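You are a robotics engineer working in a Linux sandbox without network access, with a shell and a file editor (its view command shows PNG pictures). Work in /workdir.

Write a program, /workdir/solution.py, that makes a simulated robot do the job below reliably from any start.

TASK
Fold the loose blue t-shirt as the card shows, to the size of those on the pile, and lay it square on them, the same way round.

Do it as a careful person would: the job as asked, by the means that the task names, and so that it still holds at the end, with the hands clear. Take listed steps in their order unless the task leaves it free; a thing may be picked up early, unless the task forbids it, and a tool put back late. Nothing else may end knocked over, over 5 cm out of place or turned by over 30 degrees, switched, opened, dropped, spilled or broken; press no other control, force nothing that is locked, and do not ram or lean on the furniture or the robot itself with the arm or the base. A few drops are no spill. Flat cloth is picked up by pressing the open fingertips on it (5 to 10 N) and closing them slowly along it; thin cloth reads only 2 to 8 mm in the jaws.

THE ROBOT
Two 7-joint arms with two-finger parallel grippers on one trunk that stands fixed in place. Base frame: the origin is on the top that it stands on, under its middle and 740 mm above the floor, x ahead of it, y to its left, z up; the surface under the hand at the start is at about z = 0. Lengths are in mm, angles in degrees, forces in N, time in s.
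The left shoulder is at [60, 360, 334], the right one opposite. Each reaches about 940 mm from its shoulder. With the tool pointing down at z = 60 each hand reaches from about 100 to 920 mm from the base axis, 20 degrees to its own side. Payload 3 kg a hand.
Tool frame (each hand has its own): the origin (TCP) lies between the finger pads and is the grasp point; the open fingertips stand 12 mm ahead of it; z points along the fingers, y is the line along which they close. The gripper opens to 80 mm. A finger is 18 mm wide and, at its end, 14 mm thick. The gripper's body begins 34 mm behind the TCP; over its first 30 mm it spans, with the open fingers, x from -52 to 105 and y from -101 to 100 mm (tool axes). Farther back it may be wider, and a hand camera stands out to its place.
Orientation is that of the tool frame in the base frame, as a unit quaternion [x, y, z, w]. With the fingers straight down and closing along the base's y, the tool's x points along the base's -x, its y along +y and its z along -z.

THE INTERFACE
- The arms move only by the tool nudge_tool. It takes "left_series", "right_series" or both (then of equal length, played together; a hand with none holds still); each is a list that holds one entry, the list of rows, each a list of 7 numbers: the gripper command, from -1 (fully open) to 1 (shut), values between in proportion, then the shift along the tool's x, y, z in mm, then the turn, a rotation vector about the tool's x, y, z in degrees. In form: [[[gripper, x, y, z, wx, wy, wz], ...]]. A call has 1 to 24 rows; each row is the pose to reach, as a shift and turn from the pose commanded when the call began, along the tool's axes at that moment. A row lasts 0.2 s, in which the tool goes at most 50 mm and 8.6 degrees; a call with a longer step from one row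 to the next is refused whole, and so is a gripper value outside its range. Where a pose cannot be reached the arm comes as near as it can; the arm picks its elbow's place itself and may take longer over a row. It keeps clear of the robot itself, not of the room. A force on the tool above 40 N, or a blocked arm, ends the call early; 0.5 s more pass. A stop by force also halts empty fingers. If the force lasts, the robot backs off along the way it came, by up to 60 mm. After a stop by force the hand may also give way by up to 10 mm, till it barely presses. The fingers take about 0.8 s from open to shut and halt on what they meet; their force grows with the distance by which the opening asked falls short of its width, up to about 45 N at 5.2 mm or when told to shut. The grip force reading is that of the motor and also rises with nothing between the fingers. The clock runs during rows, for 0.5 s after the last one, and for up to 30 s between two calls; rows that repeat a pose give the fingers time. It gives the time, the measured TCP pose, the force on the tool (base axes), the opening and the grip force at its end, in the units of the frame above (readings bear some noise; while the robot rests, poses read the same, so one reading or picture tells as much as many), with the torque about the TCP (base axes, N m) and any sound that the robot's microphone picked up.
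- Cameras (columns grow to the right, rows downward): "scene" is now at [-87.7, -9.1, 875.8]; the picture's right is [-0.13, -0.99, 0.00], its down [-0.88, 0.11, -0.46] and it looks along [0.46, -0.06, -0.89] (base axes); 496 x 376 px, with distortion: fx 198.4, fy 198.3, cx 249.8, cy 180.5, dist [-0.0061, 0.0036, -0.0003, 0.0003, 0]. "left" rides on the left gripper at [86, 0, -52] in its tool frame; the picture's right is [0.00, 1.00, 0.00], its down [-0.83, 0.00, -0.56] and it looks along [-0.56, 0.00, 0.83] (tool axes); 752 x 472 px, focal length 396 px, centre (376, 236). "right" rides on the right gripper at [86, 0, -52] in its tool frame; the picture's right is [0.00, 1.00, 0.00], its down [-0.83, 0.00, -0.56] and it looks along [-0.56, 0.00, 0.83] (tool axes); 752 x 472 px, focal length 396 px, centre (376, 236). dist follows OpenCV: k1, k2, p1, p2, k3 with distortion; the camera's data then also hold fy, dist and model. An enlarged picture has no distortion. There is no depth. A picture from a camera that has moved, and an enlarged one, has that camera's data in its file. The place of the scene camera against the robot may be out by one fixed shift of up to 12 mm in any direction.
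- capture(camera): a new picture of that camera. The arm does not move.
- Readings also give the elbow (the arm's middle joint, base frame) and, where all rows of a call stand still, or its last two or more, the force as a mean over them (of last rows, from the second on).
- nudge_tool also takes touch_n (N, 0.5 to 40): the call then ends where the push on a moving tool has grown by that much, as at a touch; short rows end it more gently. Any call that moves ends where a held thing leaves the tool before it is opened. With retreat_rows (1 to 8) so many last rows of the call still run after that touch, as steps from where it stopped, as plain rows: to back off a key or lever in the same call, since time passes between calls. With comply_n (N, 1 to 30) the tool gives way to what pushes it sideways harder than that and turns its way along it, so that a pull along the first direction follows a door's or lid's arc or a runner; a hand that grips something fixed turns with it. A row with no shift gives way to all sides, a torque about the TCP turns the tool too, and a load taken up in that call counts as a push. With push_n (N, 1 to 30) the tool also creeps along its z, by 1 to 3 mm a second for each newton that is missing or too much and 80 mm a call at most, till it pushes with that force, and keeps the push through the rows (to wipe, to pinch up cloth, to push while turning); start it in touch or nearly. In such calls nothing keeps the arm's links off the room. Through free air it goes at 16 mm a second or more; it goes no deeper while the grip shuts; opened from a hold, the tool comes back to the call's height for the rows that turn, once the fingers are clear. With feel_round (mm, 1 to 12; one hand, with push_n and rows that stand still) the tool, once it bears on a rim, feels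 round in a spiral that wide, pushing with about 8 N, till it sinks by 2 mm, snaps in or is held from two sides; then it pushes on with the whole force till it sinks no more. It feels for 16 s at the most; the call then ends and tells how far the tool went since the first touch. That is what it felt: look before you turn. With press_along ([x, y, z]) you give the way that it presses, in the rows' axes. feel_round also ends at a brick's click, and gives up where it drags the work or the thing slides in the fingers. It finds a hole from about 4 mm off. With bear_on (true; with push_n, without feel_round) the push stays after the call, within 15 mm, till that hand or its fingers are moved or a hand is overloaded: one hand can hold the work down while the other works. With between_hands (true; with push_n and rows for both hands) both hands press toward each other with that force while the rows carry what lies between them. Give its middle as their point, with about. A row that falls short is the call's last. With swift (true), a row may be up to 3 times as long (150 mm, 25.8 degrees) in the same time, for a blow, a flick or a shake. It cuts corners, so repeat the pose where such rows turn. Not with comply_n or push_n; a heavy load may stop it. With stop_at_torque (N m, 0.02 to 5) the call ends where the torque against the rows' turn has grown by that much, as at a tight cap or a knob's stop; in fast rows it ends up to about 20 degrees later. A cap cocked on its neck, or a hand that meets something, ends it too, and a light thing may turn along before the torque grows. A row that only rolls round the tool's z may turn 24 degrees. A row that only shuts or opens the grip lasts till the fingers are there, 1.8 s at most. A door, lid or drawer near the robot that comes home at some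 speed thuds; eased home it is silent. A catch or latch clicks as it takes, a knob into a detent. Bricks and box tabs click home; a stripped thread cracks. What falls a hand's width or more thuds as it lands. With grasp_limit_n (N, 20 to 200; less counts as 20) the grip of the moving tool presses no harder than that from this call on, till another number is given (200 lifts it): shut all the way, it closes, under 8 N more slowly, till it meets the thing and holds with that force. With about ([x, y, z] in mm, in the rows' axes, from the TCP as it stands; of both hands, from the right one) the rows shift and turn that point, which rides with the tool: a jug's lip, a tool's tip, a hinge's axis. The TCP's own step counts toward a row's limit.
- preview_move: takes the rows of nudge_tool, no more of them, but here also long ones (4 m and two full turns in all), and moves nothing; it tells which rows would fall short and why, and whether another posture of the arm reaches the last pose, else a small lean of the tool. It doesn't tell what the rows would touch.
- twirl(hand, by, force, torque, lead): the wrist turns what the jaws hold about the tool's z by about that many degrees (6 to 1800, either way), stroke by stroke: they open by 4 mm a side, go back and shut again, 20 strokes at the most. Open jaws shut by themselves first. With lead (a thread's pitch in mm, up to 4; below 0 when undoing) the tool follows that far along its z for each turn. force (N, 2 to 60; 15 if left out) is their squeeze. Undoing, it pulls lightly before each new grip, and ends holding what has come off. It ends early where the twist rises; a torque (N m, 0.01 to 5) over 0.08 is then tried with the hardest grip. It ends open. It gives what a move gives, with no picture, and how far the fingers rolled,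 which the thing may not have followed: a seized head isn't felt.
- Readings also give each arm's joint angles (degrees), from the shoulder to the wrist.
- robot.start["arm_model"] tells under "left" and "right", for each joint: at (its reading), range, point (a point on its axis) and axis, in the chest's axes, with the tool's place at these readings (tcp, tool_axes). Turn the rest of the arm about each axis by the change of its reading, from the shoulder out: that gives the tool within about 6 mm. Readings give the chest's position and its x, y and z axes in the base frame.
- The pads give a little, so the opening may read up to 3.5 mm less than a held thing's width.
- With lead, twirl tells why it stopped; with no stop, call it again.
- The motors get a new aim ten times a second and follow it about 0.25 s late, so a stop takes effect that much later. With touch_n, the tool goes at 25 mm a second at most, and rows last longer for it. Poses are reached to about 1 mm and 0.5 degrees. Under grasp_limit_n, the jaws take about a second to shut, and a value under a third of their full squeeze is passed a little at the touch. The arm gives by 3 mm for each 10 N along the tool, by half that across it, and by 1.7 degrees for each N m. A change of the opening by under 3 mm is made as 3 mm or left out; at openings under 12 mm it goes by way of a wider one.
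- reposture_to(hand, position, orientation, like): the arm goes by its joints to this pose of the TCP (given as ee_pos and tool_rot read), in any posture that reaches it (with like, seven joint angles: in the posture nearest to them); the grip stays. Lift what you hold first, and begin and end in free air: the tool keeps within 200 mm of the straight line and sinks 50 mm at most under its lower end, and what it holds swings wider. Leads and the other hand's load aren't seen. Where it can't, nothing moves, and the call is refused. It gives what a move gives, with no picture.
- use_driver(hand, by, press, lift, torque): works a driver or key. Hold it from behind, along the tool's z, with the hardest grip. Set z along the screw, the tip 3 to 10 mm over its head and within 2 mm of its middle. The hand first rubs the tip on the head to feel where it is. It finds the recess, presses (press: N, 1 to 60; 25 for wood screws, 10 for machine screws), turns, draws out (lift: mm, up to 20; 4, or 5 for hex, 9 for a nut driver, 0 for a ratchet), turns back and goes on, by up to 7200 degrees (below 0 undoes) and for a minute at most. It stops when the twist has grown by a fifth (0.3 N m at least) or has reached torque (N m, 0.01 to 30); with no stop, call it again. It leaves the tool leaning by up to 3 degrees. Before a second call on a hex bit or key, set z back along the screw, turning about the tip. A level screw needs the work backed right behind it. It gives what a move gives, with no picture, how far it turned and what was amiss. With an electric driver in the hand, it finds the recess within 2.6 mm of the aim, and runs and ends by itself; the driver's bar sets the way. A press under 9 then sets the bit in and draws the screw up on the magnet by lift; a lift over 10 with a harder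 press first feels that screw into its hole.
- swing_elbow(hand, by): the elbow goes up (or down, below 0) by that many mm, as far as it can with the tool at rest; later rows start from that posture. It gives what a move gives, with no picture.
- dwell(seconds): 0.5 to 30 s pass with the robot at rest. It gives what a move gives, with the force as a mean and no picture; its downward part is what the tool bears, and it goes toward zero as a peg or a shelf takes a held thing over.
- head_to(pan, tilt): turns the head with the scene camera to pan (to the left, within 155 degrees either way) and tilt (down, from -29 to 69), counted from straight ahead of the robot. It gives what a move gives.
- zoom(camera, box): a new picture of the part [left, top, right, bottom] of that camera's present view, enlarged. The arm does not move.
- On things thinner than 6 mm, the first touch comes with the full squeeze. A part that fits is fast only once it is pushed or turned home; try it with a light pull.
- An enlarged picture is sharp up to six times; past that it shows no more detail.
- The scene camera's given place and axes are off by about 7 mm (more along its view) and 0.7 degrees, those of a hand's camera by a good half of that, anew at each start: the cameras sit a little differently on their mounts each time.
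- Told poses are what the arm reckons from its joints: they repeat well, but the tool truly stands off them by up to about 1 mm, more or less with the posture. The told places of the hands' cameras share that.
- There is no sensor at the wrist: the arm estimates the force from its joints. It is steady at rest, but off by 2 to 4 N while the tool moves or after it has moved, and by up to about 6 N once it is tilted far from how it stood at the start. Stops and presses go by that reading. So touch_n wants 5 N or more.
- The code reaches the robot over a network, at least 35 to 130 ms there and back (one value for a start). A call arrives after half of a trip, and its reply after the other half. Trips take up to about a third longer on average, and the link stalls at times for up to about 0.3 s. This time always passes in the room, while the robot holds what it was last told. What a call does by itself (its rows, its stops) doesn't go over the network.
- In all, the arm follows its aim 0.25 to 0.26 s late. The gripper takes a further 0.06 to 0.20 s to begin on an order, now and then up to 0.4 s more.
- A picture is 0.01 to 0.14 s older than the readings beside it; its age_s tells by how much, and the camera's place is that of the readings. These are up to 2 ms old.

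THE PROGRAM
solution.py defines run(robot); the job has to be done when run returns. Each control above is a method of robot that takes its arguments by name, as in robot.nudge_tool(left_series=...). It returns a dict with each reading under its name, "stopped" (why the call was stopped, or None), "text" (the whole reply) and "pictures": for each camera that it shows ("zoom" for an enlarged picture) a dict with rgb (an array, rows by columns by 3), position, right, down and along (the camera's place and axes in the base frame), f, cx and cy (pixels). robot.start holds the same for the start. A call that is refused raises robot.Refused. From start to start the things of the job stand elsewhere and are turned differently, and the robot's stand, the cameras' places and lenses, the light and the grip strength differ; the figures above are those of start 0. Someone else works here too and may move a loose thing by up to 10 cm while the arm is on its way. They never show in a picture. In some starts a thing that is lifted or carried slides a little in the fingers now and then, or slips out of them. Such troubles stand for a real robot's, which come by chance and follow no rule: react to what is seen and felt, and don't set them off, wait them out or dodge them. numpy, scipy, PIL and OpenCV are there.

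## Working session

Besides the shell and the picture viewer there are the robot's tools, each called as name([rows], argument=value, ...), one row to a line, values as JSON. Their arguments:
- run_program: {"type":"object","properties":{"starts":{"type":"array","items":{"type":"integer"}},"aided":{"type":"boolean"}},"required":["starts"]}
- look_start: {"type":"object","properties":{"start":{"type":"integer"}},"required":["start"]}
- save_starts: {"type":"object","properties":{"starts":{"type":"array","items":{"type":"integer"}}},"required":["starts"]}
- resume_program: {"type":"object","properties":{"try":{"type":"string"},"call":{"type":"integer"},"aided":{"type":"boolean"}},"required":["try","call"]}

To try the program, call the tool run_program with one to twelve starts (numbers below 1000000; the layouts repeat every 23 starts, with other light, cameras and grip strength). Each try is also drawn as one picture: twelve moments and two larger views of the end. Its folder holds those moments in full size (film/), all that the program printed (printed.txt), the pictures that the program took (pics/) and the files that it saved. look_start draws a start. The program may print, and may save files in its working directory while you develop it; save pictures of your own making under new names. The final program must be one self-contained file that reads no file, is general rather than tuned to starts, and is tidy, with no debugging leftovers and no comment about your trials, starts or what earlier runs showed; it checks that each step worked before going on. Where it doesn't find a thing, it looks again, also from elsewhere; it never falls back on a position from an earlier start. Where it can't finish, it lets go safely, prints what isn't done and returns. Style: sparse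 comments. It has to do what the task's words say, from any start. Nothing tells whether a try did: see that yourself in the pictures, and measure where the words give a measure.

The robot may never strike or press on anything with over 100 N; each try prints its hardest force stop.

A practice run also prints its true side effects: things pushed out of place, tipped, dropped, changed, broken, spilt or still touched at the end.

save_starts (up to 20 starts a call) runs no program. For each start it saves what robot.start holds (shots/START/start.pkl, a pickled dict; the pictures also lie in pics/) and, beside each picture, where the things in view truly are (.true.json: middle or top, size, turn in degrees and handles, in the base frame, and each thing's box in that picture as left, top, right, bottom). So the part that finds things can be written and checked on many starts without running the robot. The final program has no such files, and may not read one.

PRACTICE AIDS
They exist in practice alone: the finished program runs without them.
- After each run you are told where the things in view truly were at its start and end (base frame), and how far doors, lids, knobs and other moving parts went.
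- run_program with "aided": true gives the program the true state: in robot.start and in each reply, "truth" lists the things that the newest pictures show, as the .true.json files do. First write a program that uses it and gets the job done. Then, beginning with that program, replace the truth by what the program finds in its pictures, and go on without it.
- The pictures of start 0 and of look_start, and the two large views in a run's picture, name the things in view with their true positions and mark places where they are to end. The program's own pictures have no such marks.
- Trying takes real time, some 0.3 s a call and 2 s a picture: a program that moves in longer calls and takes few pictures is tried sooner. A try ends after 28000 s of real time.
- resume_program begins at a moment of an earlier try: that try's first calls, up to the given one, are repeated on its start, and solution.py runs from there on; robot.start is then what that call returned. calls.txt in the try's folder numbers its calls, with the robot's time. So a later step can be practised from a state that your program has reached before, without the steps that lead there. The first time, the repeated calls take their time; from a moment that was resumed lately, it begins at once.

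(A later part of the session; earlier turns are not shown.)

```bash
cd /workdir; cat dev/job.py dev/spread.py
```

```text
class Spot:
    """A place on the cloth's edge and the way out of the cloth there; a corner also has the way to its tip."""

    def __init__(self, p, out, tip=None, inset=12.0, opening=36.0, thick=2.4):
        self.seen = self.p = np.array(p, float)
        self.out, self.inset, self.opening, self.thick = unit(out), inset, opening, thick
        self.tip = None if tip is None else unit(tip)
        self.aside = np.zeros(2) if tip is None else 22 * (self.tip - self.out * (self.tip @ self.out))
        self.hover, self.shift, self.limit = np.zeros(2), np.zeros(2), np.inf

    def middle(self):
        """Where the fingers go; beyond the limit in x they keep farther from the tip."""
        p = self.p - self.inset * self.out - self.aside
        return p - unit(self.aside) * max(p[0] - self.limit, 0)

    def above(self, z=100):
        return at(self.middle() + self.hover, self.thick + z)


def near_yaw(yaw, play=(10, 20, 30)):
    """Yaws round a wanted one, each with its cost."""
    return {yaw + d: 1.2 * abs(d) for d in (0, *play, *np.negative(play))}


def either_way(h, p, out, play=(15, 30, 45)):
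    """The yaws with which a hand at p closes about along out."""
    mid = heading(p - FOOT[h]) - 30 * SIDE[h]
    return {mid + wrap(yaw - mid): cost for s in (90, -90) for yaw, cost in near_yaw(heading(out) + s, play).items()}


def pair(x, y, z, span, down=0.0):
    half = perp(along(down)) * span / 2
    return {"left": at((x, y) + half, z), "right": at((x, y) - half, z)}


class Hands(Arms):
    """Looking at the shirt, pinching it and carrying it."""

    def __init__(self, robot):
        super().__init__(robot)
        self.room = self.top = self.shape = None
        self.pads = {h: [PADS] + [find_pads(p) for c, p in robot.start["pictures"].items() if c == h] for h in HANDS}

    def withdraw(self, hands):
        """Brings empty hands up, away from the wall and to their own side, without turning them."""
        near, far = sorted(HANDS, key=lambda h: self.pos(h)[0])
        gap = self.pos(far) - self.pos(near)
        if len(hands) == 2 and gap[0] > 200 and SIDE[far] * gap[1] < 200 and self.pos(far)[2] < 300:
            x, y, z = self.pos(near)
            self.move({near: [([x, y, max(z, 70)], None, OPEN), ([max(x, 280), SIDE[near] * 170, max(z, 90)],)]})
        ways = {}
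        for h in hands:
            x, y, z = self.pos(h)
            if z < 370 or x > self.room.wall - 200:
                aside = [np.clip(x, 300, self.room.wall - 260), SIDE[h] * max(SIDE[h] * y, 130), max(z, 380)]
                ways[h] = [([min(x, self.room.wall - 75), y, max(z, 110)],), (aside, None, OPEN)]
        if ways:
            self.move(ways)

    def station(self, places):
        """Brings empty hands to (place, turn), in a natural posture."""
        self.withdraw(places)
        plain = {h: (*place, OPEN) for h, place in places.items() if abs(self.now[h + "_joint angles"][4]) < 125}
        if plain:
            self.move(plain, rest=1)
        for h, (goal, turn) in places.items():
            like = self.posture(h, goal, turn)
            astray = abs(self.now[h + "_joint angles"][2] - like[2]) > 12 or dist(self.aim[h][:5], np.r_[goal, turn]) > 5
            if astray and self.pos(h)[0] < self.room.wall - 190:
                self.reposture(h, goal, turn, like)

    def picture(self, h):
        reply = self.robot.capture(camera=h)
        self.reply = reply  # DEV
        pic = reply["pictures"][h]
        if self.width(h) > 78:
            self.pads[h].append(find_pads(pic))
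        pic = remounted(pic, np.median(self.pads[h], 0))
        self.pic = pic  # DEV
        return pic

    def see(self, pic, z=3.0):
        """Finds the loose shirt in a picture; False if it is not there or runs out of it."""
        self.top = top_view(pic, z)
        mask = ndi.binary_fill_holes(largest(blue(self.top) & self.room.free))
        self.shape = Shape(mask)
        shown = top_view(pic, z, np.ones(np.shape(pic["rgb"])[:2], np.uint8)) > 0
        return self.shape.area > 12000 and shown[ndi.binary_dilation(mask, iterations=3)].all()

    def look(self, tag="", near=False):
        far = self.room.wall - 290
        for x, y in [(far, 70), (340, 70), (340, -90), (far, 240)][near:]:
            self.station({"left": ([x, y, 620], (0, -27)), "right": ([360, -420, 430], (0, 0))})
            whole = self.see(self.picture("left"))
            keep(self, tag)  # DEV
            if whole:
                return
        if self.shape.area < 12000:
            raise Trouble("the shirt is not to be seen")

    def approach(self, h, spot, yaws, leans):
        turn, margin = self.room.turn(h, [spot.above(12), spot.above()], yaws, leans)
        log("  take", h, spot.middle(), np.array(turn), margin)  # DEV
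        if margin < -8:
            raise Trouble("the cloth is out of reach")
        return turn

    def take(self, spots, yaws, leans=LEANS, via=None):
        """Pinches the cloth's edge at one spot for each hand, after a close look at it."""
        turns = {h: self.approach(h, s, yaws[h], leans) for h, s in spots.items()}
        ways = {h: [(s.above(240) if via is None else via, turns[h], jaws(s.opening)), (s.above(),)] for h, s in spots.items()}
        if len(spots) == 2 and (spots["left"].p - spots["right"].p)[1] < 100:
            first = max(HANDS, key=lambda h: spots[h].p[0])
            if first == "right":
                self.go({"left": ([330, 260, 420], (0, 0))})
            self.go({first: ways.pop(first)})
        self.go(ways, rest=1)
        for attempt in range(3):
            if attempt:
                self.go({h: [(None, None, jaws(s.opening)), (self.pos(h) + [0, 0, 30],), (s.above(),)] for h, s in spots.items()}, rest=1)
            self.upright(spots)
            for h, s in spots.items():
                self.aim_at(h, s)
                s.inset += 8 * (attempt > 0)
            self.pinch(spots, {h: self.approach(h, s, {turns[h][0]: 0}, leans) for h, s in spots.items()})
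            spots = {h: s for h, s in spots.items() if not self.holds(h)}
            if not spots:
                return
        raise Trouble("the cloth is not in the fingers")

    def pinch(self, spots, turns):
        low = {h: 12 * np.cos(np.radians(t[1])) + 9 * abs(np.sin(np.radians(t[1]))) + spots[h].thick - 1.6 for h, t in turns.items()}
        self.go({h: (at(s.middle(), low[h] + 22), turns[h]) for h, s in spots.items()})
        down = {h: [(at(s.middle(), low[h] + z),) for z in (10, 5, 0)] for h, s in spots.items()}
        if not self.move(down, touch_n=16):
            for h in spots:
                if self.now[h + "_wrist_force"][2] < 10:
                    self.move({h: down[h][-1]}, step=5, touch_n=12)
        self.go({h: (None, None, SHUT) for h in spots}, rest=1)
        log("  pinch", self.now["t"], {h: (self.now[h + "_ee_pos"], self.width(h), self.now[h + "_wrist_force"][2]) for h in spots})  # DEV

    def aim_at(self, h, s):
        """Moves a spot to where the hand's own camera shows it."""
        top = top_view(self.picture(h), s.thick)
        close = Shape(blue(top))
        s.shift = self.shape.shift(close.mask, (warmth(top) > 0.1) & ~hull(largest(close.mask)), s.seen)
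        p = close.edge(s.seen + s.shift, s.out) if s.tip is None else close.tip(s.seen + s.shift, s.tip, 30)
        log("  fine", h, s.shift, None if p is None else p - s.seen)  # DEV
        if p is None or dist(p, s.seen) > 45:
            raise Trouble("the cloth is not where it was")
        s.p = p

    def lift(self, hands, z):
        ways = {h: [(self.pos(h) + [0, 0, 8],), (at(self.pos(h), z),)] for h in hands}
        if not self.move(ways):
            self.go(ways, step=15)
        self.holding(hands)

    def holding(self, hands):
        if not all(map(self.holds, hands)):
            raise Trouble("the cloth is not in the fingers")

    def carry(self, path, yaws, leans=LEANS, **options):
        """Moves the hands through places {hand: place}, each with the yaw given for it and the lean that it needs or has."""
        ways = {h: [] for h in path[0]}
        for places, yaw in zip(path, yaws if isinstance(yaws, list) else [yaws] * len(path)):
            for h in ways:
                turn, margin = self.room.turn(h, [places[h]], {yaw[h]: 0}, leans or [self.turn(h)[1]])
                if margin < 5: log("  tight", h, places[h], np.array(turn), margin)  # DEV
                ways[h].append((places[h], turn))
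        self.go(ways, **options)
        self.holding(ways)

    def let_go(self, hands=HANDS, comb=(0, 0)):
        self.go({h: [(None, None, jaws(26)), (self.pos(h) + at(comb, 2),), (self.pos(h) + at(comb, 45),)] for h in hands})

    def set_down(self):
        """After a mishap: lays down what a hand still holds and opens both."""
        held = [h for h in HANDS if self.holds(h)]
        high = [h for h in held if self.pos(h)[2] > 120]
        if len(held) == 1 and high:
            h, other = HANDS[::SIDE[held[0]]]
            self.station({other: ([360, -420 * SIDE[h], 430], (0, 0))})
            self.move({h: [([380, -20 * SIDE[h], self.pos(h)[2]], (0, 0)), ([400, 60 + 160 * SIDE[h], 40],)]})
        elif high:
            x = np.mean([self.pos(h)[0] for h in held])
            self.move({h: (at(self.pos(h) + [np.clip(x, 330, 520) - x, 0, 0], 60),) for h in held})
        self.move({h: [(None, None, jaws(40)), (self.pos(h) + [0, 0, 50 * (self.pos(h)[2] < 200)],)] for h in HANDS})


# The hanging shirt is drawn out along the table between these distances from the robot.
NEAREST, FARTHEST = 100.0, 650.0


class Spreading(Hands):
    """Step 1 of the card: the shirt ends flat and face down, with its hem by the wall."""

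    def spread(self):
        sides, last = itertools.cycle((90, 180, 135, 225, 45, 180, 270)), None
        for turn in range(SPREAD_TRIES):
            self.look(f"s{turn}", near=self.shape is None)
            body, hem = self.hem()
            frame = body or self.shoulders()
            face_up = frame and self.print_shows(frame, 190 if body else 110)
            sleeves = frame and self.sleeve_tips(frame, face_up)
            ready = body and not face_up and abs(wrap(body.heading)) < 90
            log(self.now["t"], "STATE", turn, "area", self.shape.area / AREA, "up", face_up, "body", body and round(body.heading), "frame", frame and round(frame.heading), "sleeves", bool(sleeves))  # DEV
            sketch(self, f"s{turn}", body, None if body else frame, list(hem or ()) + list(sleeves or ())[:1])  # DEV
            if ready and self.lies_flat(body):
                return
            try:
                if ready and last != "hem":
                    last = "hem"
                    self.hang_by_hem(hem, body)
                elif sleeves and last != "sleeves" and abs(wrap(heading(sleeves[0] - sleeves[1]) - 90)) < 60:
                    last = "sleeves"
                    self.hang_by_sleeves(sleeves)
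                elif sleeves and last != "lead":
                    last = "lead"
                    self.open_out(sleeves[0], unit(sleeves[0] - sleeves[1]))
                else:
                    last = None
                    self.open_out(*self.corner(next(sides)))
            except (Trouble, self.robot.Refused) as trouble:
                log(self.now["t"], "TROUBLE", str(trouble)[:200])  # DEV
                self.set_down()
        raise Trouble("the shirt does not come to lie flat")

    def print_shows(self, frame, start):
        top = cv2.GaussianBlur(self.top.astype(np.float32), (0, 0), 0.7)
        red, inner = top[..., 0] / (top[..., 2] + 5), self.shape.depth > 12
        v, u = frame.own(points(inner & (red > np.median(red[inner]) + 0.2))).T
        return bool(((np.abs(v) < 80) & (u > start) & (u < 320)).sum() * CELL ** 2 > 400)

    def hem(self):
        """The place of the lower body, if it lies open, and the hem's corners on its sides +1 and -1."""
        found = [(0.0, None, None)]
        for body in self.shape.fits(BODY, AHEAD, 2) + self.shape.fits(BODY, np.add(AHEAD, 180), 2):
            corners = [self.shape.tip(body.table(HALF[-2] * [s, 1]), np.array([s, 0.8]) @ body.axes, 70) for s in (1, -1)]
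            off = np.abs(self.shape.inside(body.table(BODY[0])))
            wings = self.shape.inside(body.table([(s * 185, u) for s in (1, -1) for u in range(90, 200, 10)])).reshape(2, -1).max(1)
            log("  hem", body.heading, np.percentile(off, [50, 80, 100]), wings)  # DEV
            if all(c is not None for c in corners) and np.percentile(off, 80) < 20 and off.max() < 60 and wings.min() > -12:
                found.append((self.shape.agreement(body, BODY, 12).mean() + 0.01 * np.minimum(wings, 10).sum(), body, corners))
        return max(found, key=lambda f: f[0])[1:]

    def shoulders(self):
        """The place of collar and shoulders, if they lie open between the sleeves."""
        middle = np.abs(TOP[0][:, 0]) < 140
        frames = [self.shape.refine(f, TOP) for f in self.shape.fits(SHIRT) + self.shape.fits(TOP)]
        found = [(self.shape.agreement(f, TOP)[middle].mean(), f) for f in frames if self.sleeve_tips(f, False)]
        log("  shoulders", [round(float(f[0]), 2) for f in found])  # DEV
        return max([(0.7, None)] + found, key=lambda f: f[0])[1]

    def sleeve_tips(self, frame, face_up):
        """Both sleeve tips, or None; with the first in the left hand, the shirt hangs facing the robot."""
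        sides = (-1, 1) if face_up else (1, -1)
        tips = [self.shape.tip(frame.table([s * 245, 115]), s * frame.side, 85) for s in sides]
        return tips if all(t is not None for t in tips) and dist(*tips) > 400 and self.shape.area > 0.45 * AREA else None

    def lies_flat(self, body):
        top = self.shape.refine(self.shape.fits(SHIRT, AHEAD)[0], TOP)
        shoulders = np.abs(self.shape.inside(top.table(TOP[0][np.abs(TOP[0][:, 0]) < 110]))).max()
        hem = np.abs(self.shape.inside(body.table([(v, HALF[-1, 1]) for v in range(-110, 111, 20)]))).max()
        across, short = body.own(top.origin)
        log("  flat", shoulders, hem, across, short, wrap(top.heading - body.heading))  # DEV
        return (abs(wrap(body.heading)) < 14 and abs(wrap(top.heading - body.heading)) < 7 and self.shape.area > 0.85 * AREA
                and shoulders < 26 and hem < 14 and abs(across) < 35 and -35 < short < 20)

    def corner(self, toward):
        """A sharp corner that the left hand reaches, on one side of the cloth if there is one."""
        def worth(corner):
            p, out, sharp = corner
            margin = self.room.turn("left", [at(p - 16 * out, 14)], either_way("left", p, out))[1]
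            return 0.5 * sharp + unit(p - self.shape.points.mean(0)) @ along(toward) - 3 * (margin < 0)
        return max(self.shape.corners(), key=worth)[:2]

    def open_out(self, p, out):
        """Hangs the shirt by one corner, then by that and the one that hung lowest."""
        log("OPEN_OUT", p, out)  # DEV
        self.take({"left": Spot(p, out, out, inset=16, opening=44, thick=3.5)}, {"left": either_way("left", p, out)})
        foot, head = np.array([270, max(self.room.right, -110)]), np.array([self.room.wall - 190, 0.0])
        head[1] = foot[1] + np.sqrt(570 ** 2 - (head - foot)[0] ** 2)
        way = unit(head - foot)
        yaw = {"left": heading(way) - 90}
        self.go({"left": (at(self.pos("left") + [40 * (p[0] < 200), 0, 0], 150),)})
        self.carry([{"left": at(foot, 620)}], yaw, smooth=True)
        self.carry([{"left": at(foot + s * way, z)} for s, z in ((0, 545), (60, 515), (490, 100), (570, 30))], yaw)
        self.station({"right": (at(foot + [70, 0], 430), (0, -20))})
        self.see(self.picture("right"))
        keep(self, "rope")  # DEV
        p = max((c[0] for c in self.shape.corners()), key=lambda c: dist(c, head))
        out = unit(p - head)
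        sketch(self, "rope", marks=[p])  # DEV
        self.take({"right": Spot(p, out, out, thick=3)}, {"right": near_yaw(heading(out) + 90)})
        end = self.room.wall - 92
        start = max(end - 395, 255)
        self.lay_wide([(start, 420)], [(start, 365), (start + 50, 333), (end - 110, 130), (end, 24)])

    def hang_by_sleeves(self, tips):
        """Lays the shirt out toward the robot, which leaves its hem smooth by the wall."""
        log("SLEEVES", np.array(tips))  # DEV
        spots = {h: Spot(p, p - q, p - q, inset=14, opening=40, thick=3) for h, p, q in zip(HANDS, tips, tips[::-1])}
        self.take(spots, dict.fromkeys(HANDS, near_yaw(heading(tips[0] - tips[1]) - 90, (15, 30, 45))))
        start = self.room.wall - 105
        end = max(start - 345, 285)
        self.lay_wide([(start, 430)], [(start, 375), (start - 50, 340), (end + 80, 130), (end, 45)])

    def lay_wide(self, hang, lay):
        """Lifts two far corners and lays out what hangs between them; the ways are lists of (x, z)."""
        span = min(self.raise_pair(100) - 4, 500)
        y = max(self.room.right + span / 2, 0)
        log("  span", span)  # DEV
        for way in ([(340, 430)] + hang, lay):
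            self.carry([pair(x, y, z, span) for x, z in way], dict.fromkeys(HANDS, 0), smooth=True)
        self.let_go()

    def hang_by_hem(self, corners, body):
        """Lifts the shirt clear by its hem and draws it out along the table, clear of the card."""
        log("HEM", np.array(corners))  # DEV
        spots = {h: Spot(p, SIDE[h] * body.side, SIDE[h] * body.side + body.down) for h, p in zip(HANDS, corners)}
        self.take(spots, dict.fromkeys(HANDS, near_yaw(body.heading, (10, 20))))
        span, far = self.raise_pair(70) + 6, min(self.room.wall - 66, FARTHEST)
        slope = self.room.middle / (far - NEAREST)
        down = float(np.degrees(np.arctan(slope)))
        end = far - slope * span / 2
        early = max(end - NEAREST - 465, 0)
        ways = [[(end - 90, 250), (end - 60, 495)],
                [(end - 60, 495), (NEAREST, 495)],
                [(NEAREST, 462), (NEAREST + early + 55, 410), (end - 110, 130), (end, 24)]]
        log("  span", span)  # DEV
        for way in ways:
            self.carry([pair(x, slope * (x - NEAREST), z, span, down) for x, z in way], dict.fromkeys(HANDS, down), smooth=True)
        self.let_go()

    def raise_pair(self, z):
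        self.lift(HANDS, z)
        return dist(*map(self.pos, HANDS))
```

```bash
cd /workdir; cat dev/fold.py dev/stack.py dev/top.py dev/main.py dev/dbg.py dev/devlib.py dev/ik.py
```

```text
# Where the first fold line runs at the sleeve and at the hem, and how far the second is from the edge that it leaves.
FIRST_LINE, SECOND_LINE = np.array([103.0, 115.0]), np.array([204.0, 220.0])
SLEEVE, HEM = 100.0, 440.0
# The last fold: share of the way, height and yaw of the hands.
ROLL = [(0.14, 65, 118), (0.45, 100, 85), (0.72, 115, 55), (1, 32, 37)]


class Folding(Spreading):
    """Steps 2 to 4 of the card."""

    def fold(self):
        top = self.shape.refine(self.shape.fits(SHIRT, AHEAD)[0], TOP)
        frame = Frame(top.origin, heading(self.hem()[0].table(HALF[-1]) - top.origin))
        self.fold_side(frame, 1, FIRST_LINE)
        self.fold_side(frame, -1, SECOND_LINE - [self.edge_at(frame, 1, u) for u in (SLEEVE, HEM)])
        self.fold_over()

    def edge_at(self, frame, side, u):
        own = frame.own(self.shape.points)
        return (side * own[np.abs(own[:, 1] - u) < 12, 0]).max(initial=0)

    def length(self, frame):
        own = frame.own(self.shape.points)
        return np.percentile(own[np.abs(own[:, 0]) < 60, 1], 99.7)

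    def retry(self, step, done, what, tag=""):
        """Does a step, and again if the shirt has stayed as it was."""
        for _ in range(3):
            before = self.shape.area
            try:
                step()
            except Trouble as trouble:
                log(self.now["t"], "TROUBLE", str(trouble)[:200])  # DEV
                self.set_down()
            self.look(tag)
            sketch(self, tag)  # DEV
            if done():
                return
            if abs(self.shape.area / before - 1) > 0.05:
                break
        raise Trouble(what + " did not come out neat")

    def fold_side(self, frame, side, lines):
        def straight():
            stations = np.arange(60, 460, 20)
            off = np.array([self.edge_at(frame, side, u) for u in stations]) - np.interp(stations, (SLEEVE, HEM), lines)
            log("  edges", lines, *[np.array([self.edge_at(frame, s, u) for u in (60, 100, 160, 245, 340, 440)]) for s in (1, -1)], self.length(frame))  # DEV
            return np.abs(off).max() < 30
        self.retry(lambda: self.turn_in(frame, side, lines), straight, "a side's fold", "side")

    def turn_in(self, frame, side, lines):
        """Folds one side in: the arm on that side takes the hem's corner, the other the sleeve."""
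        own, other = HANDS[::side]
        out, to_tip = side * frame.side, np.array([side * 0.95, -0.1]) @ frame.axes
        sleeve = self.shape.tip(frame.table([side * 230, 100]), to_tip, 75)
        corner = self.shape.tip(frame.table([side * 165, self.length(frame)]), out + frame.down, 70)
        if sleeve is None or corner is None:
            raise Trouble("the side is not there")
        spots = {other: Spot(sleeve, out, to_tip, inset=14, thick=3), own: Spot(corner, out, out + frame.down, inset=10)}
        spots[own].limit = self.room.wall - 56 - max(-130 * out[0], 0)
        yaws = dict.fromkeys(HANDS, {frame.heading: 0})
        self.go({own: (at(corner - 70 * frame.down + 30 * out, 400), (frame.heading, 0)),
                 other: (at(frame.table([-side * 130, 130]), 300), (frame.heading, 0))})
        self.upright(HANDS)
        self.take({other: spots[other]}, yaws, [np.clip((sleeve[0] - 250) / 4, 0, 12)], via=at(frame.table([0, 130]), 130))
        self.take({own: spots[own]}, yaws, (0, 6, 12))
        ways = {}
        for (h, spot), line in zip(spots.items(), lines):
            grip = self.pos(h)[:2]
            beyond = side * frame.own(grip - spot.shift)[0] - line
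            ways[h] = self.arch(grip, grip - 2 * beyond * out, 22 if side > 0 else 28)
        self.carry([{h: ways[h][i] for h in HANDS} for i in range(4)], dict.fromkeys(HANDS, frame.heading), None, step=30)
        self.let_go()

    @staticmethod
    def arch(start, goal, end):
        """A pointed arch, on which the flap stays slack and does not pull at its fold."""
        top = 16 + 0.4 * dist(start, goal)
        return [at(start + (goal - start) * t, z) for t, z in ((0.25, 8 + top / 2), (0.5, top), (0.75, (top + end) / 2), (1, end))]

    def fold_over(self):
        def square():
            size = box_frame(self.shape.points, 0)[1]
            log("PACK", size, self.shape.area / size.prod())  # DEV
            return np.abs(size - SIZE).max() < 45
        self.retry(self.collar_to_hem, square, "the last fold", "pack")

    def strip(self):
        """The middle line of the shirt with its sides in, from the collar tips on."""
        frame = box_frame(self.shape.points, 0)[0]
        frame = Frame(frame.table([0, frame.own(self.shape.points)[:, 1].min()]), frame.heading)
        us = np.arange(60, 450, 30)
        slope, v = np.polyfit(us, [(self.edge_at(frame, 1, u) - self.edge_at(frame, -1, u)) / 2 for u in us], 1)
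        return Frame(frame.table([v, 0]), frame.heading + np.degrees(slope))

    def collar_to_hem(self):
        """Rolls the collar half over onto the hem half, low enough to keep the sleeves shut in."""
        frame, spots = self.strip(), {}
        for h, side in SIDE.items():
            v = self.edge_at(frame, side, 70)
            p = self.shape.edge(frame.table([side * (v - 16), 35]), -frame.down, 60)
            if p is None:
                raise Trouble("the shoulder is not there")
            spots[h] = Spot(p + np.array([side * 16, 4]) @ frame.axes, np.array([side, -1]) @ frame.axes, inset=10, opening=40, thick=4.5)
            spots[h].hover = 50 * frame.down
        self.take(spots, {h: {frame.heading - 135 * SIDE[h]: 0} for h in HANDS}, [30])
        shift = np.mean([s.shift for s in spots.values()], 0)
        starts = np.array([self.pos(h)[:2] for h in HANDS])
        v, u = frame.own(starts - shift).T
        goals = frame.table(np.c_[v, self.length(frame) + 8 - u]) + shift
        goals -= frame.down * max(goals[:, 0].max() - (self.room.wall - 59), 0)
        log("  span", dist(*starts), apart({h: self.aim[h] for h in HANDS}), v, u, self.length(frame), goals)  # DEV
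        path = [dict(zip(HANDS, (at(p, z) for p in starts + t * (goals - starts)))) for t, z, _ in ROLL]
        self.carry(path, [{h: frame.heading - yaw * SIDE[h] for h in HANDS} for _, _, yaw in ROLL], (18, 24, 30), step=45)
        self.let_go()


# The fingers' height over the pile, by the way that is left to go.
TOW_LEFT, TOW_HEIGHT = (0, 24, 75, 150, 225, 420, 560), (28, 50, 85, 95, 85, 60, 0)
# The shirt stretches behind the fingers; the aim allows for it.
LANDING = (-6, 8)


class Stacking(Folding):
    """Brings the folded shirt onto the pile."""

    def stack(self):
        start, size = box_frame(self.shape.points, 0)
        self.survey_card()
        self.survey_pile()
        self.station({"right": ([330, -330, 400], (-45, 0))})
        self.tow(start, size)
        self.square_up()

    def landed(self, tag=""):
        pics = [self.look_down(self.pile.origin + d) for d in ([0, 60], [60, 0], [0, 0])][::-1]
        dots = self.pile.load(pics)
        frame, size = box_frame(dots, self.pile.heading)
        pickle.dump(dict(pics=pics, truth=self.reply.get("truth"), pile=(self.pile.origin, self.pile.heading, self.pile.height)), open(f"{tag}.pkl", "wb"))  # DEV
        log(self.now["t"], "LANDED", tag, self.pile.own(frame.origin), frame.heading - self.pile.heading, size, misplaced(frame, self.pile))  # DEV
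        t = shirt_truth(self.reply)  # DEV
        if t: log("   END", self.pile.own(t["corners"]).round().astype(int), "top", t["top_z"], self.pile_truth())  # DEV
        return dots, frame

    def square_up(self):
        """Pulls a corner that lies short of its place."""
        for n in range(3):
            dots, frame = self.landed(f"tow{n}")
            off, found = misplaced(frame, self.pile), []
            if off < 8 or n == 2:
                return
            for corner in ((-1, -1), (-1, 1), (1, 1)):
                out = unit(corner @ frame.axes)
                spot = Spot(dots[dots @ out > (dots @ out).max() - 3].mean(0), out, out, inset=14, opening=40, thick=self.pile.height + 2)
                turn, margin = self.room.turn("right", [spot.above(12), spot.above()], either_way("right", spot.p, out, (15, 30)))
                way, end = min(tugs(frame, spot.middle()), key=lambda tug: misplaced(tug[1], self.pile) + 0.05 * dist(tug[0], 0))
                log("  tug", corner, spot.p, np.array(turn), margin, way, misplaced(end, self.pile))  # DEV
                if margin > 0:
                    found.append((misplaced(end, self.pile), spot, turn, way))
            gain, spot, turn, way = min(found, key=lambda f: f[0])
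            if gain > off - 3:
                return
            log("TUG", self.pile.own(spot.p), way @ self.pile.axes.T, gain)  # DEV
            self.go({"right": [(spot.above(280), turn, jaws(spot.opening)), (spot.above(60),)]})
            self.pinch({"right": spot}, {"right": turn})
            if self.holds("right"):
                way = way - 6 * spot.out
                self.go({"right": [(self.pos("right") + at(way * t, z),) for t, z in ((0.2, 8), (0.8, 12), (1, 6))]}, step=10)
            self.let_go(["right"], comb=4 * spot.out)

    def survey_card(self):
        wall = self.room.wall
        for place in ([270, -400, 500], [270, -520, 520], [300, -250, 520]):
            self.station({"right": (place, (0, -5))})
            card = find_card(self.picture("right"), wall)
            if card:
                self.room = Room(wall, card)
                log("room", wall, card.origin, card.heading)  # DEV
                return
        raise Trouble("the card is not to be seen")

    def look_down(self, p):
        """A picture of a place, from as nearly above it as the right arm gets."""
        x = max(p[0] + 53, 170)
        self.station({"right": ([x, p[1], 480], (0, -27 - np.degrees((x - 53 - p[0]) / 500)))})
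        return self.picture("right")

    def survey_pile(self):
        for place in ((140, -600), (140, -780), (400, -650)):
            mask = pile_mask(top_view(self.look_down(place), 50))
            if mask.sum() * CELL ** 2 > 20000:
                pics = [self.look_down(points(mask).mean(0) + [0, d]) for d in (50, -50)]
                self.pile = Pile(pics)
                pickle.dump(dict(pics=pics, truth=self.reply.get("truth")), open("pile.pkl", "wb")); log("pile", self.pile.origin, self.pile.heading, self.pile.height, self.pile_truth())  # DEV
                return
        raise Trouble("the pile is not to be seen")

    def pile_truth(self):  # DEV
        return [(t["centre"], t["yaw"] + 90) for t in self.reply.get("truth") or [] if t["name"].startswith("folded") and t["centre"][2] > 45]  # DEV

    def tow(self, start, size):
        """Tows the shirt by the outer corner of its fold, which keeps its layers together."""
        out = np.array([-1, -1]) @ start.axes
        spot = Spot(self.shape.tip(start.table(-size / 2), out, 60), out, out, inset=20, opening=44, thick=6)
        self.take({"right": spot}, {"right": near_yaw(heading(out) + 90, (10, 20))})
        grip, yaw = self.pos("right")[:2], self.turn("right")[0]
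        hand, _, pull, _ = tow_plan(Frame(start.origin + spot.shift, start.heading), grip, Frame(self.pile.table(LANDING), self.pile.heading), self.room)
        gone = np.r_[0, np.cumsum(np.linalg.norm(np.diff(hand, axis=0), axis=1))]
        log("TOW", start.origin + spot.shift, start.heading, size, start.own(grip - spot.shift), hand[-1], gone[-1])  # DEV
        pickle.dump(dict(hand=hand, pull=pull, start=(start.origin + spot.shift, start.heading), size=size, pile=(self.pile.origin, self.pile.heading, self.pile.height), card=(self.room.card.origin, self.room.card.heading)), open("plan.pkl", "wb"))  # DEV
        heights = np.minimum(self.pile.height + np.interp(gone[-1] - gone, TOW_LEFT, TOW_HEIGHT), 40 + 0.8 * gone)
        self.carry([{"right": at(p, z)} for p, z in zip(hand, heights)], [{"right": yaw + a} for a in pull - pull[0]], step=45)
        self.let_go(["right"], comb=10 * along(pull[-1]))


class Job(Stacking):
    def survey(self):
        self.go({h: (at(self.pos(h), 430),) for h in HANDS})
        self.go({"left": ([350, 70, 620], (0, -27)), "right": ([270, -400, 500], (0, -5))}, rest=2)
        wall = find_wall(self.picture("left"))
        self.room = Room(wall, find_card(self.picture("right"), wall))
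        log("room", wall, self.room.card.origin, self.room.card.heading)  # DEV


SPREAD_TRIES = 12
def run(robot):
    job = Job(robot)
    job.survey()
    try: job.spread(); log("FLAT"); job.fold(); job.stack()
    except Trouble as t: log("GAVE UP", t)
    except Exception: log("CRASH", traceback.format_exc()[-900:])
import time, builtins, pickle, traceback
T0 = time.time()
def log(*a):
    with open("log.txt", "a") as f: builtins.print(*[np.round(x, 1).tolist() if isinstance(x, np.ndarray) else (round(float(x), 2) if isinstance(x, (float, np.floating)) else x) for x in a], file=f)
def trace(s, part, options):
    r = s.now
    with open("trace.txt", "a") as f:
        f.write(f"{r['t']} w{time.time()-T0:.0f} n{len(next(iter(part.values())))} {options} " + " | ".join(f"{h[0]} {r[h+'_ee_pos']} e{np.round(s.measured(h)-s.aim[h][:6],0).tolist()} q{[round(v) for v in r[h+'_joint angles']]} w{r[h+'_grip_width']} g{r[h+'_gripper_force']} F{r[h+'_wrist_force']}" for h in part) + "\n")
    if r["stopped"] and "as much as was asked" not in r["stopped"]: log(r["t"], "STOP", r["stopped"][:120])
    for h in part:
        if (dist(s.measured(h), s.aim[h][:6]) > 8 and not options) or h + " hand out of reach" in r["text"]: log(r["t"], "SHORT", h, s.measured(h), "aim", s.aim[h][:6], r[h + "_joint angles"], " / ".join(l[-90:] for l in r["text"].split("\n") if h + " hand out of" in l)[:300])
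def shirt_truth(r):
    for t in (r.get("truth") or []):
        if t["name"] == "blue t-shirt": return t
_n = [0]
def save(top, tag, marks=(), t=None, lines=(), crop=(50, 560)):
    im = top[:, :, ::-1].copy()
    for l in lines: cv2.polylines(im, [np.round(map_px(l) * 16).astype(np.int32)], True, (0, 255, 255), 1, cv2.LINE_AA, 4)
    for p in marks: cv2.circle(im, tuple(int(round(v)) for v in map_px(p)), 3, (0, 0, 255), -1)
    if t:
        log("   truth", [[int(v) for v in p] for p in t["own_corners"] + [t["neck"]]], "top", t["top_z"], "corners", [[int(v) for v in p[:2]] for p in t["corners"]])
        for p, s in zip(t["own_corners"] + [t["neck"]], ["H1", "H2", "S1", "S2", "N"]):
            q = tuple(int(round(v)) for v in map_px(p)); cv2.circle(im, q, 2, (0, 255, 0), -1); cv2.putText(im, s, q, 0, 0.4, (0, 255, 0), 1)
    _n[0] += 1
    cv2.imwrite(f"v{_n[0]:02d}_{tag}.png", im[:400 if crop[1] < 600 else None, crop[0]:crop[1]])
def which(robot):
    xs = [549.7,572.2,484.4,509.5,484.8,549.0,551.6,556.5,534.3,576.9,522.3,636.5,558.0,601.2,601.6,549.6,524.6,514.8,551.5,569.3,607.2,554.9,516.5]
    return int(np.argmin(np.abs(np.array(xs) - robot.start["left_ee_pos"][0])))

def keep(j, tag):
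    _n[0] += 1
    pickle.dump(dict(pic=j.pic, truth=j.reply.get("truth"), wall=j.room.wall, card=(j.room.card.origin, j.room.card.heading)), open(f"k{_n[0]:02d}_{tag}.pkl", "wb"))
def sketch(j, tag, frame=None, top=None, marks=(), lines=(), crop=(50, 560)):
    full = np.vstack([HALF, HALF[::-1] * [-1, 1]]); _n[0] -= 1
    save(j.top, tag, marks, shirt_truth(j.reply), list(lines) + ([frame.table(full)] if frame else []) + ([top.table(full[full[:, 1] < 60])] if top else []), crop)


def scan(j, tag):
    """Stereo pictures of the package on the table."""
    j.see(j.pic); f = j.package(0)[0]; x = min(f.origin[0] - 60, j.room.wall - 230); pics = []
    for dx, dy in ((0, 0), (0, 60), (-60, 0), (0, -60)):
        j.go({"left": ([x + dx, f.origin[1] + dy, 400], (0, -18))}, rest=1); pics.append(j.picture("left"))
    pickle.dump(dict(pics=pics, truth=j.reply.get("truth"), pile=(f.origin, f.heading, 0)), open(f"{tag}.pkl", "wb"))
def resume(robot, wall=None, card=((450, -450), 0)):
    j = Job(robot)
    if wall: j.room = Room(wall, Frame(*card))
    else: j.survey()
    return j
exec(open('/workdir/dev/off.py').read()); import pickle
M=pickle.load(open('/workdir/shots/0/start.pkl','rb'))['arm_model']
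def fk(h,q):
    m=M[h]; R=np.eye(3); t=np.zeros(3); pts=[]
    for a,p,d in zip(np.array(m['axis']),np.array(m['point']),np.array(q)-m['at']):
        pts.append(R@p+t+[0,0,334]); r=Rot.from_rotvec(unit(a)*np.radians(d)).as_matrix(); t=t+R@(p-r@p); R=R@r
    return R@m['tcp']+t+[0,0,334], Rot.from_matrix(R@np.array(m['tool_axes']).T), np.array(pts)
def ik(h,p,turn,q0,j1=None):
    lo,hi=np.array(M[h]['range']).T
    def res(q):
        x,R,_=fk(h,q); return np.r_[x-p,200*(R*ori(*turn).inv()).as_rotvec(),0.01*(q-q0),[] if j1 is None else 0.5*(q[0]-j1)]
    s=least_squares(res,np.clip(q0,lo+1,hi-1),bounds=(lo,hi)); return s.x,np.linalg.norm(s.fun[:6])
def chain(h,q):
    x,R,P=fk(h,q); z=R.apply([0,0,1]); K=[P[1],P[2],P[3],P[4],x-210*z,x-60*z]
    return np.vstack([np.linspace(a,b,12) for a,b in zip(K,K[1:])])
def gap(ql,qr):
    a,b=chain('left',ql),chain('right',qr); d=np.linalg.norm(a[:,None]-b,axis=2); i,j=np.unravel_index(d.argmin(),d.shape); return round(d.min()),round(i/12,1),round(j/12,1)
def ik3(h,p,turn,j3):
    inw=-SIDE[h]*heading(np.array(p[:2])-FOOT[h]); q0=np.array([inw,30,j3,120,0,40,inw+SIDE[h]*turn[0]]); lo,hi=np.array(M[h]['range']).T
    def res(q):
        x,R,_=fk(h,q); return np.r_[x-p,200*(R*ori(*turn).inv()).as_rotvec(),0.005*(q-q0),0.5*(q[2]-j3)]
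    return least_squares(res,np.clip(q0,lo+1,hi-1),bounds=(lo,hi)).x
def axes(h,q):
    m=M[h]; R=np.eye(3); out=[]
    for a,d in zip(np.array(m['axis']),np.array(q)-m['at']):
        out.append(R@unit(a)); R=R@Rot.from_rotvec(unit(a)*np.radians(d)).as_matrix()
    return np.array(out)
HB=np.array([(0,72,-62,32),(0,-72,-62,32),(0,26,-70,38),(0,-26,-70,38),(80,0,-60,28),(-30,0,-56,24),(0,0,-130,45),(0,0,-185,46),(0,0,-240,46)],float)
L5=np.array([(-330,0,60),(-270,0,60),(-210,10,55),(-150,55,38),(-100,75,33),(-50,82,36),(0,78,50),(0,30,50),(0,-5,48)],float)
NAMES=['endA','endB','midA','midB','cam','back','l7a','l7b','l6']+['fa1','fa2','fa3','thin1','thin2','thin3','head','w1','w2']
def balls(h,q,sign=1):
    x,R,P=fk(h,q); A=axes(h,q); f=A[4]*np.sign(A[4]@(P[4]-P[3]))
    return np.vstack([x+R.apply(HB[:,:3]),P[4]+L5[:,:1]*f+sign*L5[:,1:2]*A[5]]),np.r_[HB[:,3],L5[:,2]]
def gap2(ql,qr,sign=1):
    (a,r),(b,_)=balls('left',ql,sign),balls('right',qr,sign); d=np.linalg.norm(a[:,None]-b,axis=2)-r[:,None]-r
    i,j=np.unravel_index(d.argmin(),d.shape); return round(d.min()),NAMES[i],NAMES[j]
def follow(h,q,p,R):
    q=np.array(q,float)
    for _ in range(30):
        x,Q,P=fk(h,q); A=axes(h,q); e=np.r_[(p-x)/1000,(R*Q.inv()).as_rotvec()]
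        if np.abs(e).max()<2e-4: break
        J=np.vstack([np.cross(A,x-P).T/1000,A.T]); e*=min(1,0.03/np.abs(e).max()); q+=np.degrees(J.T@np.linalg.solve(J@J.T+1e-5*np.eye(6),e))
    return q
```

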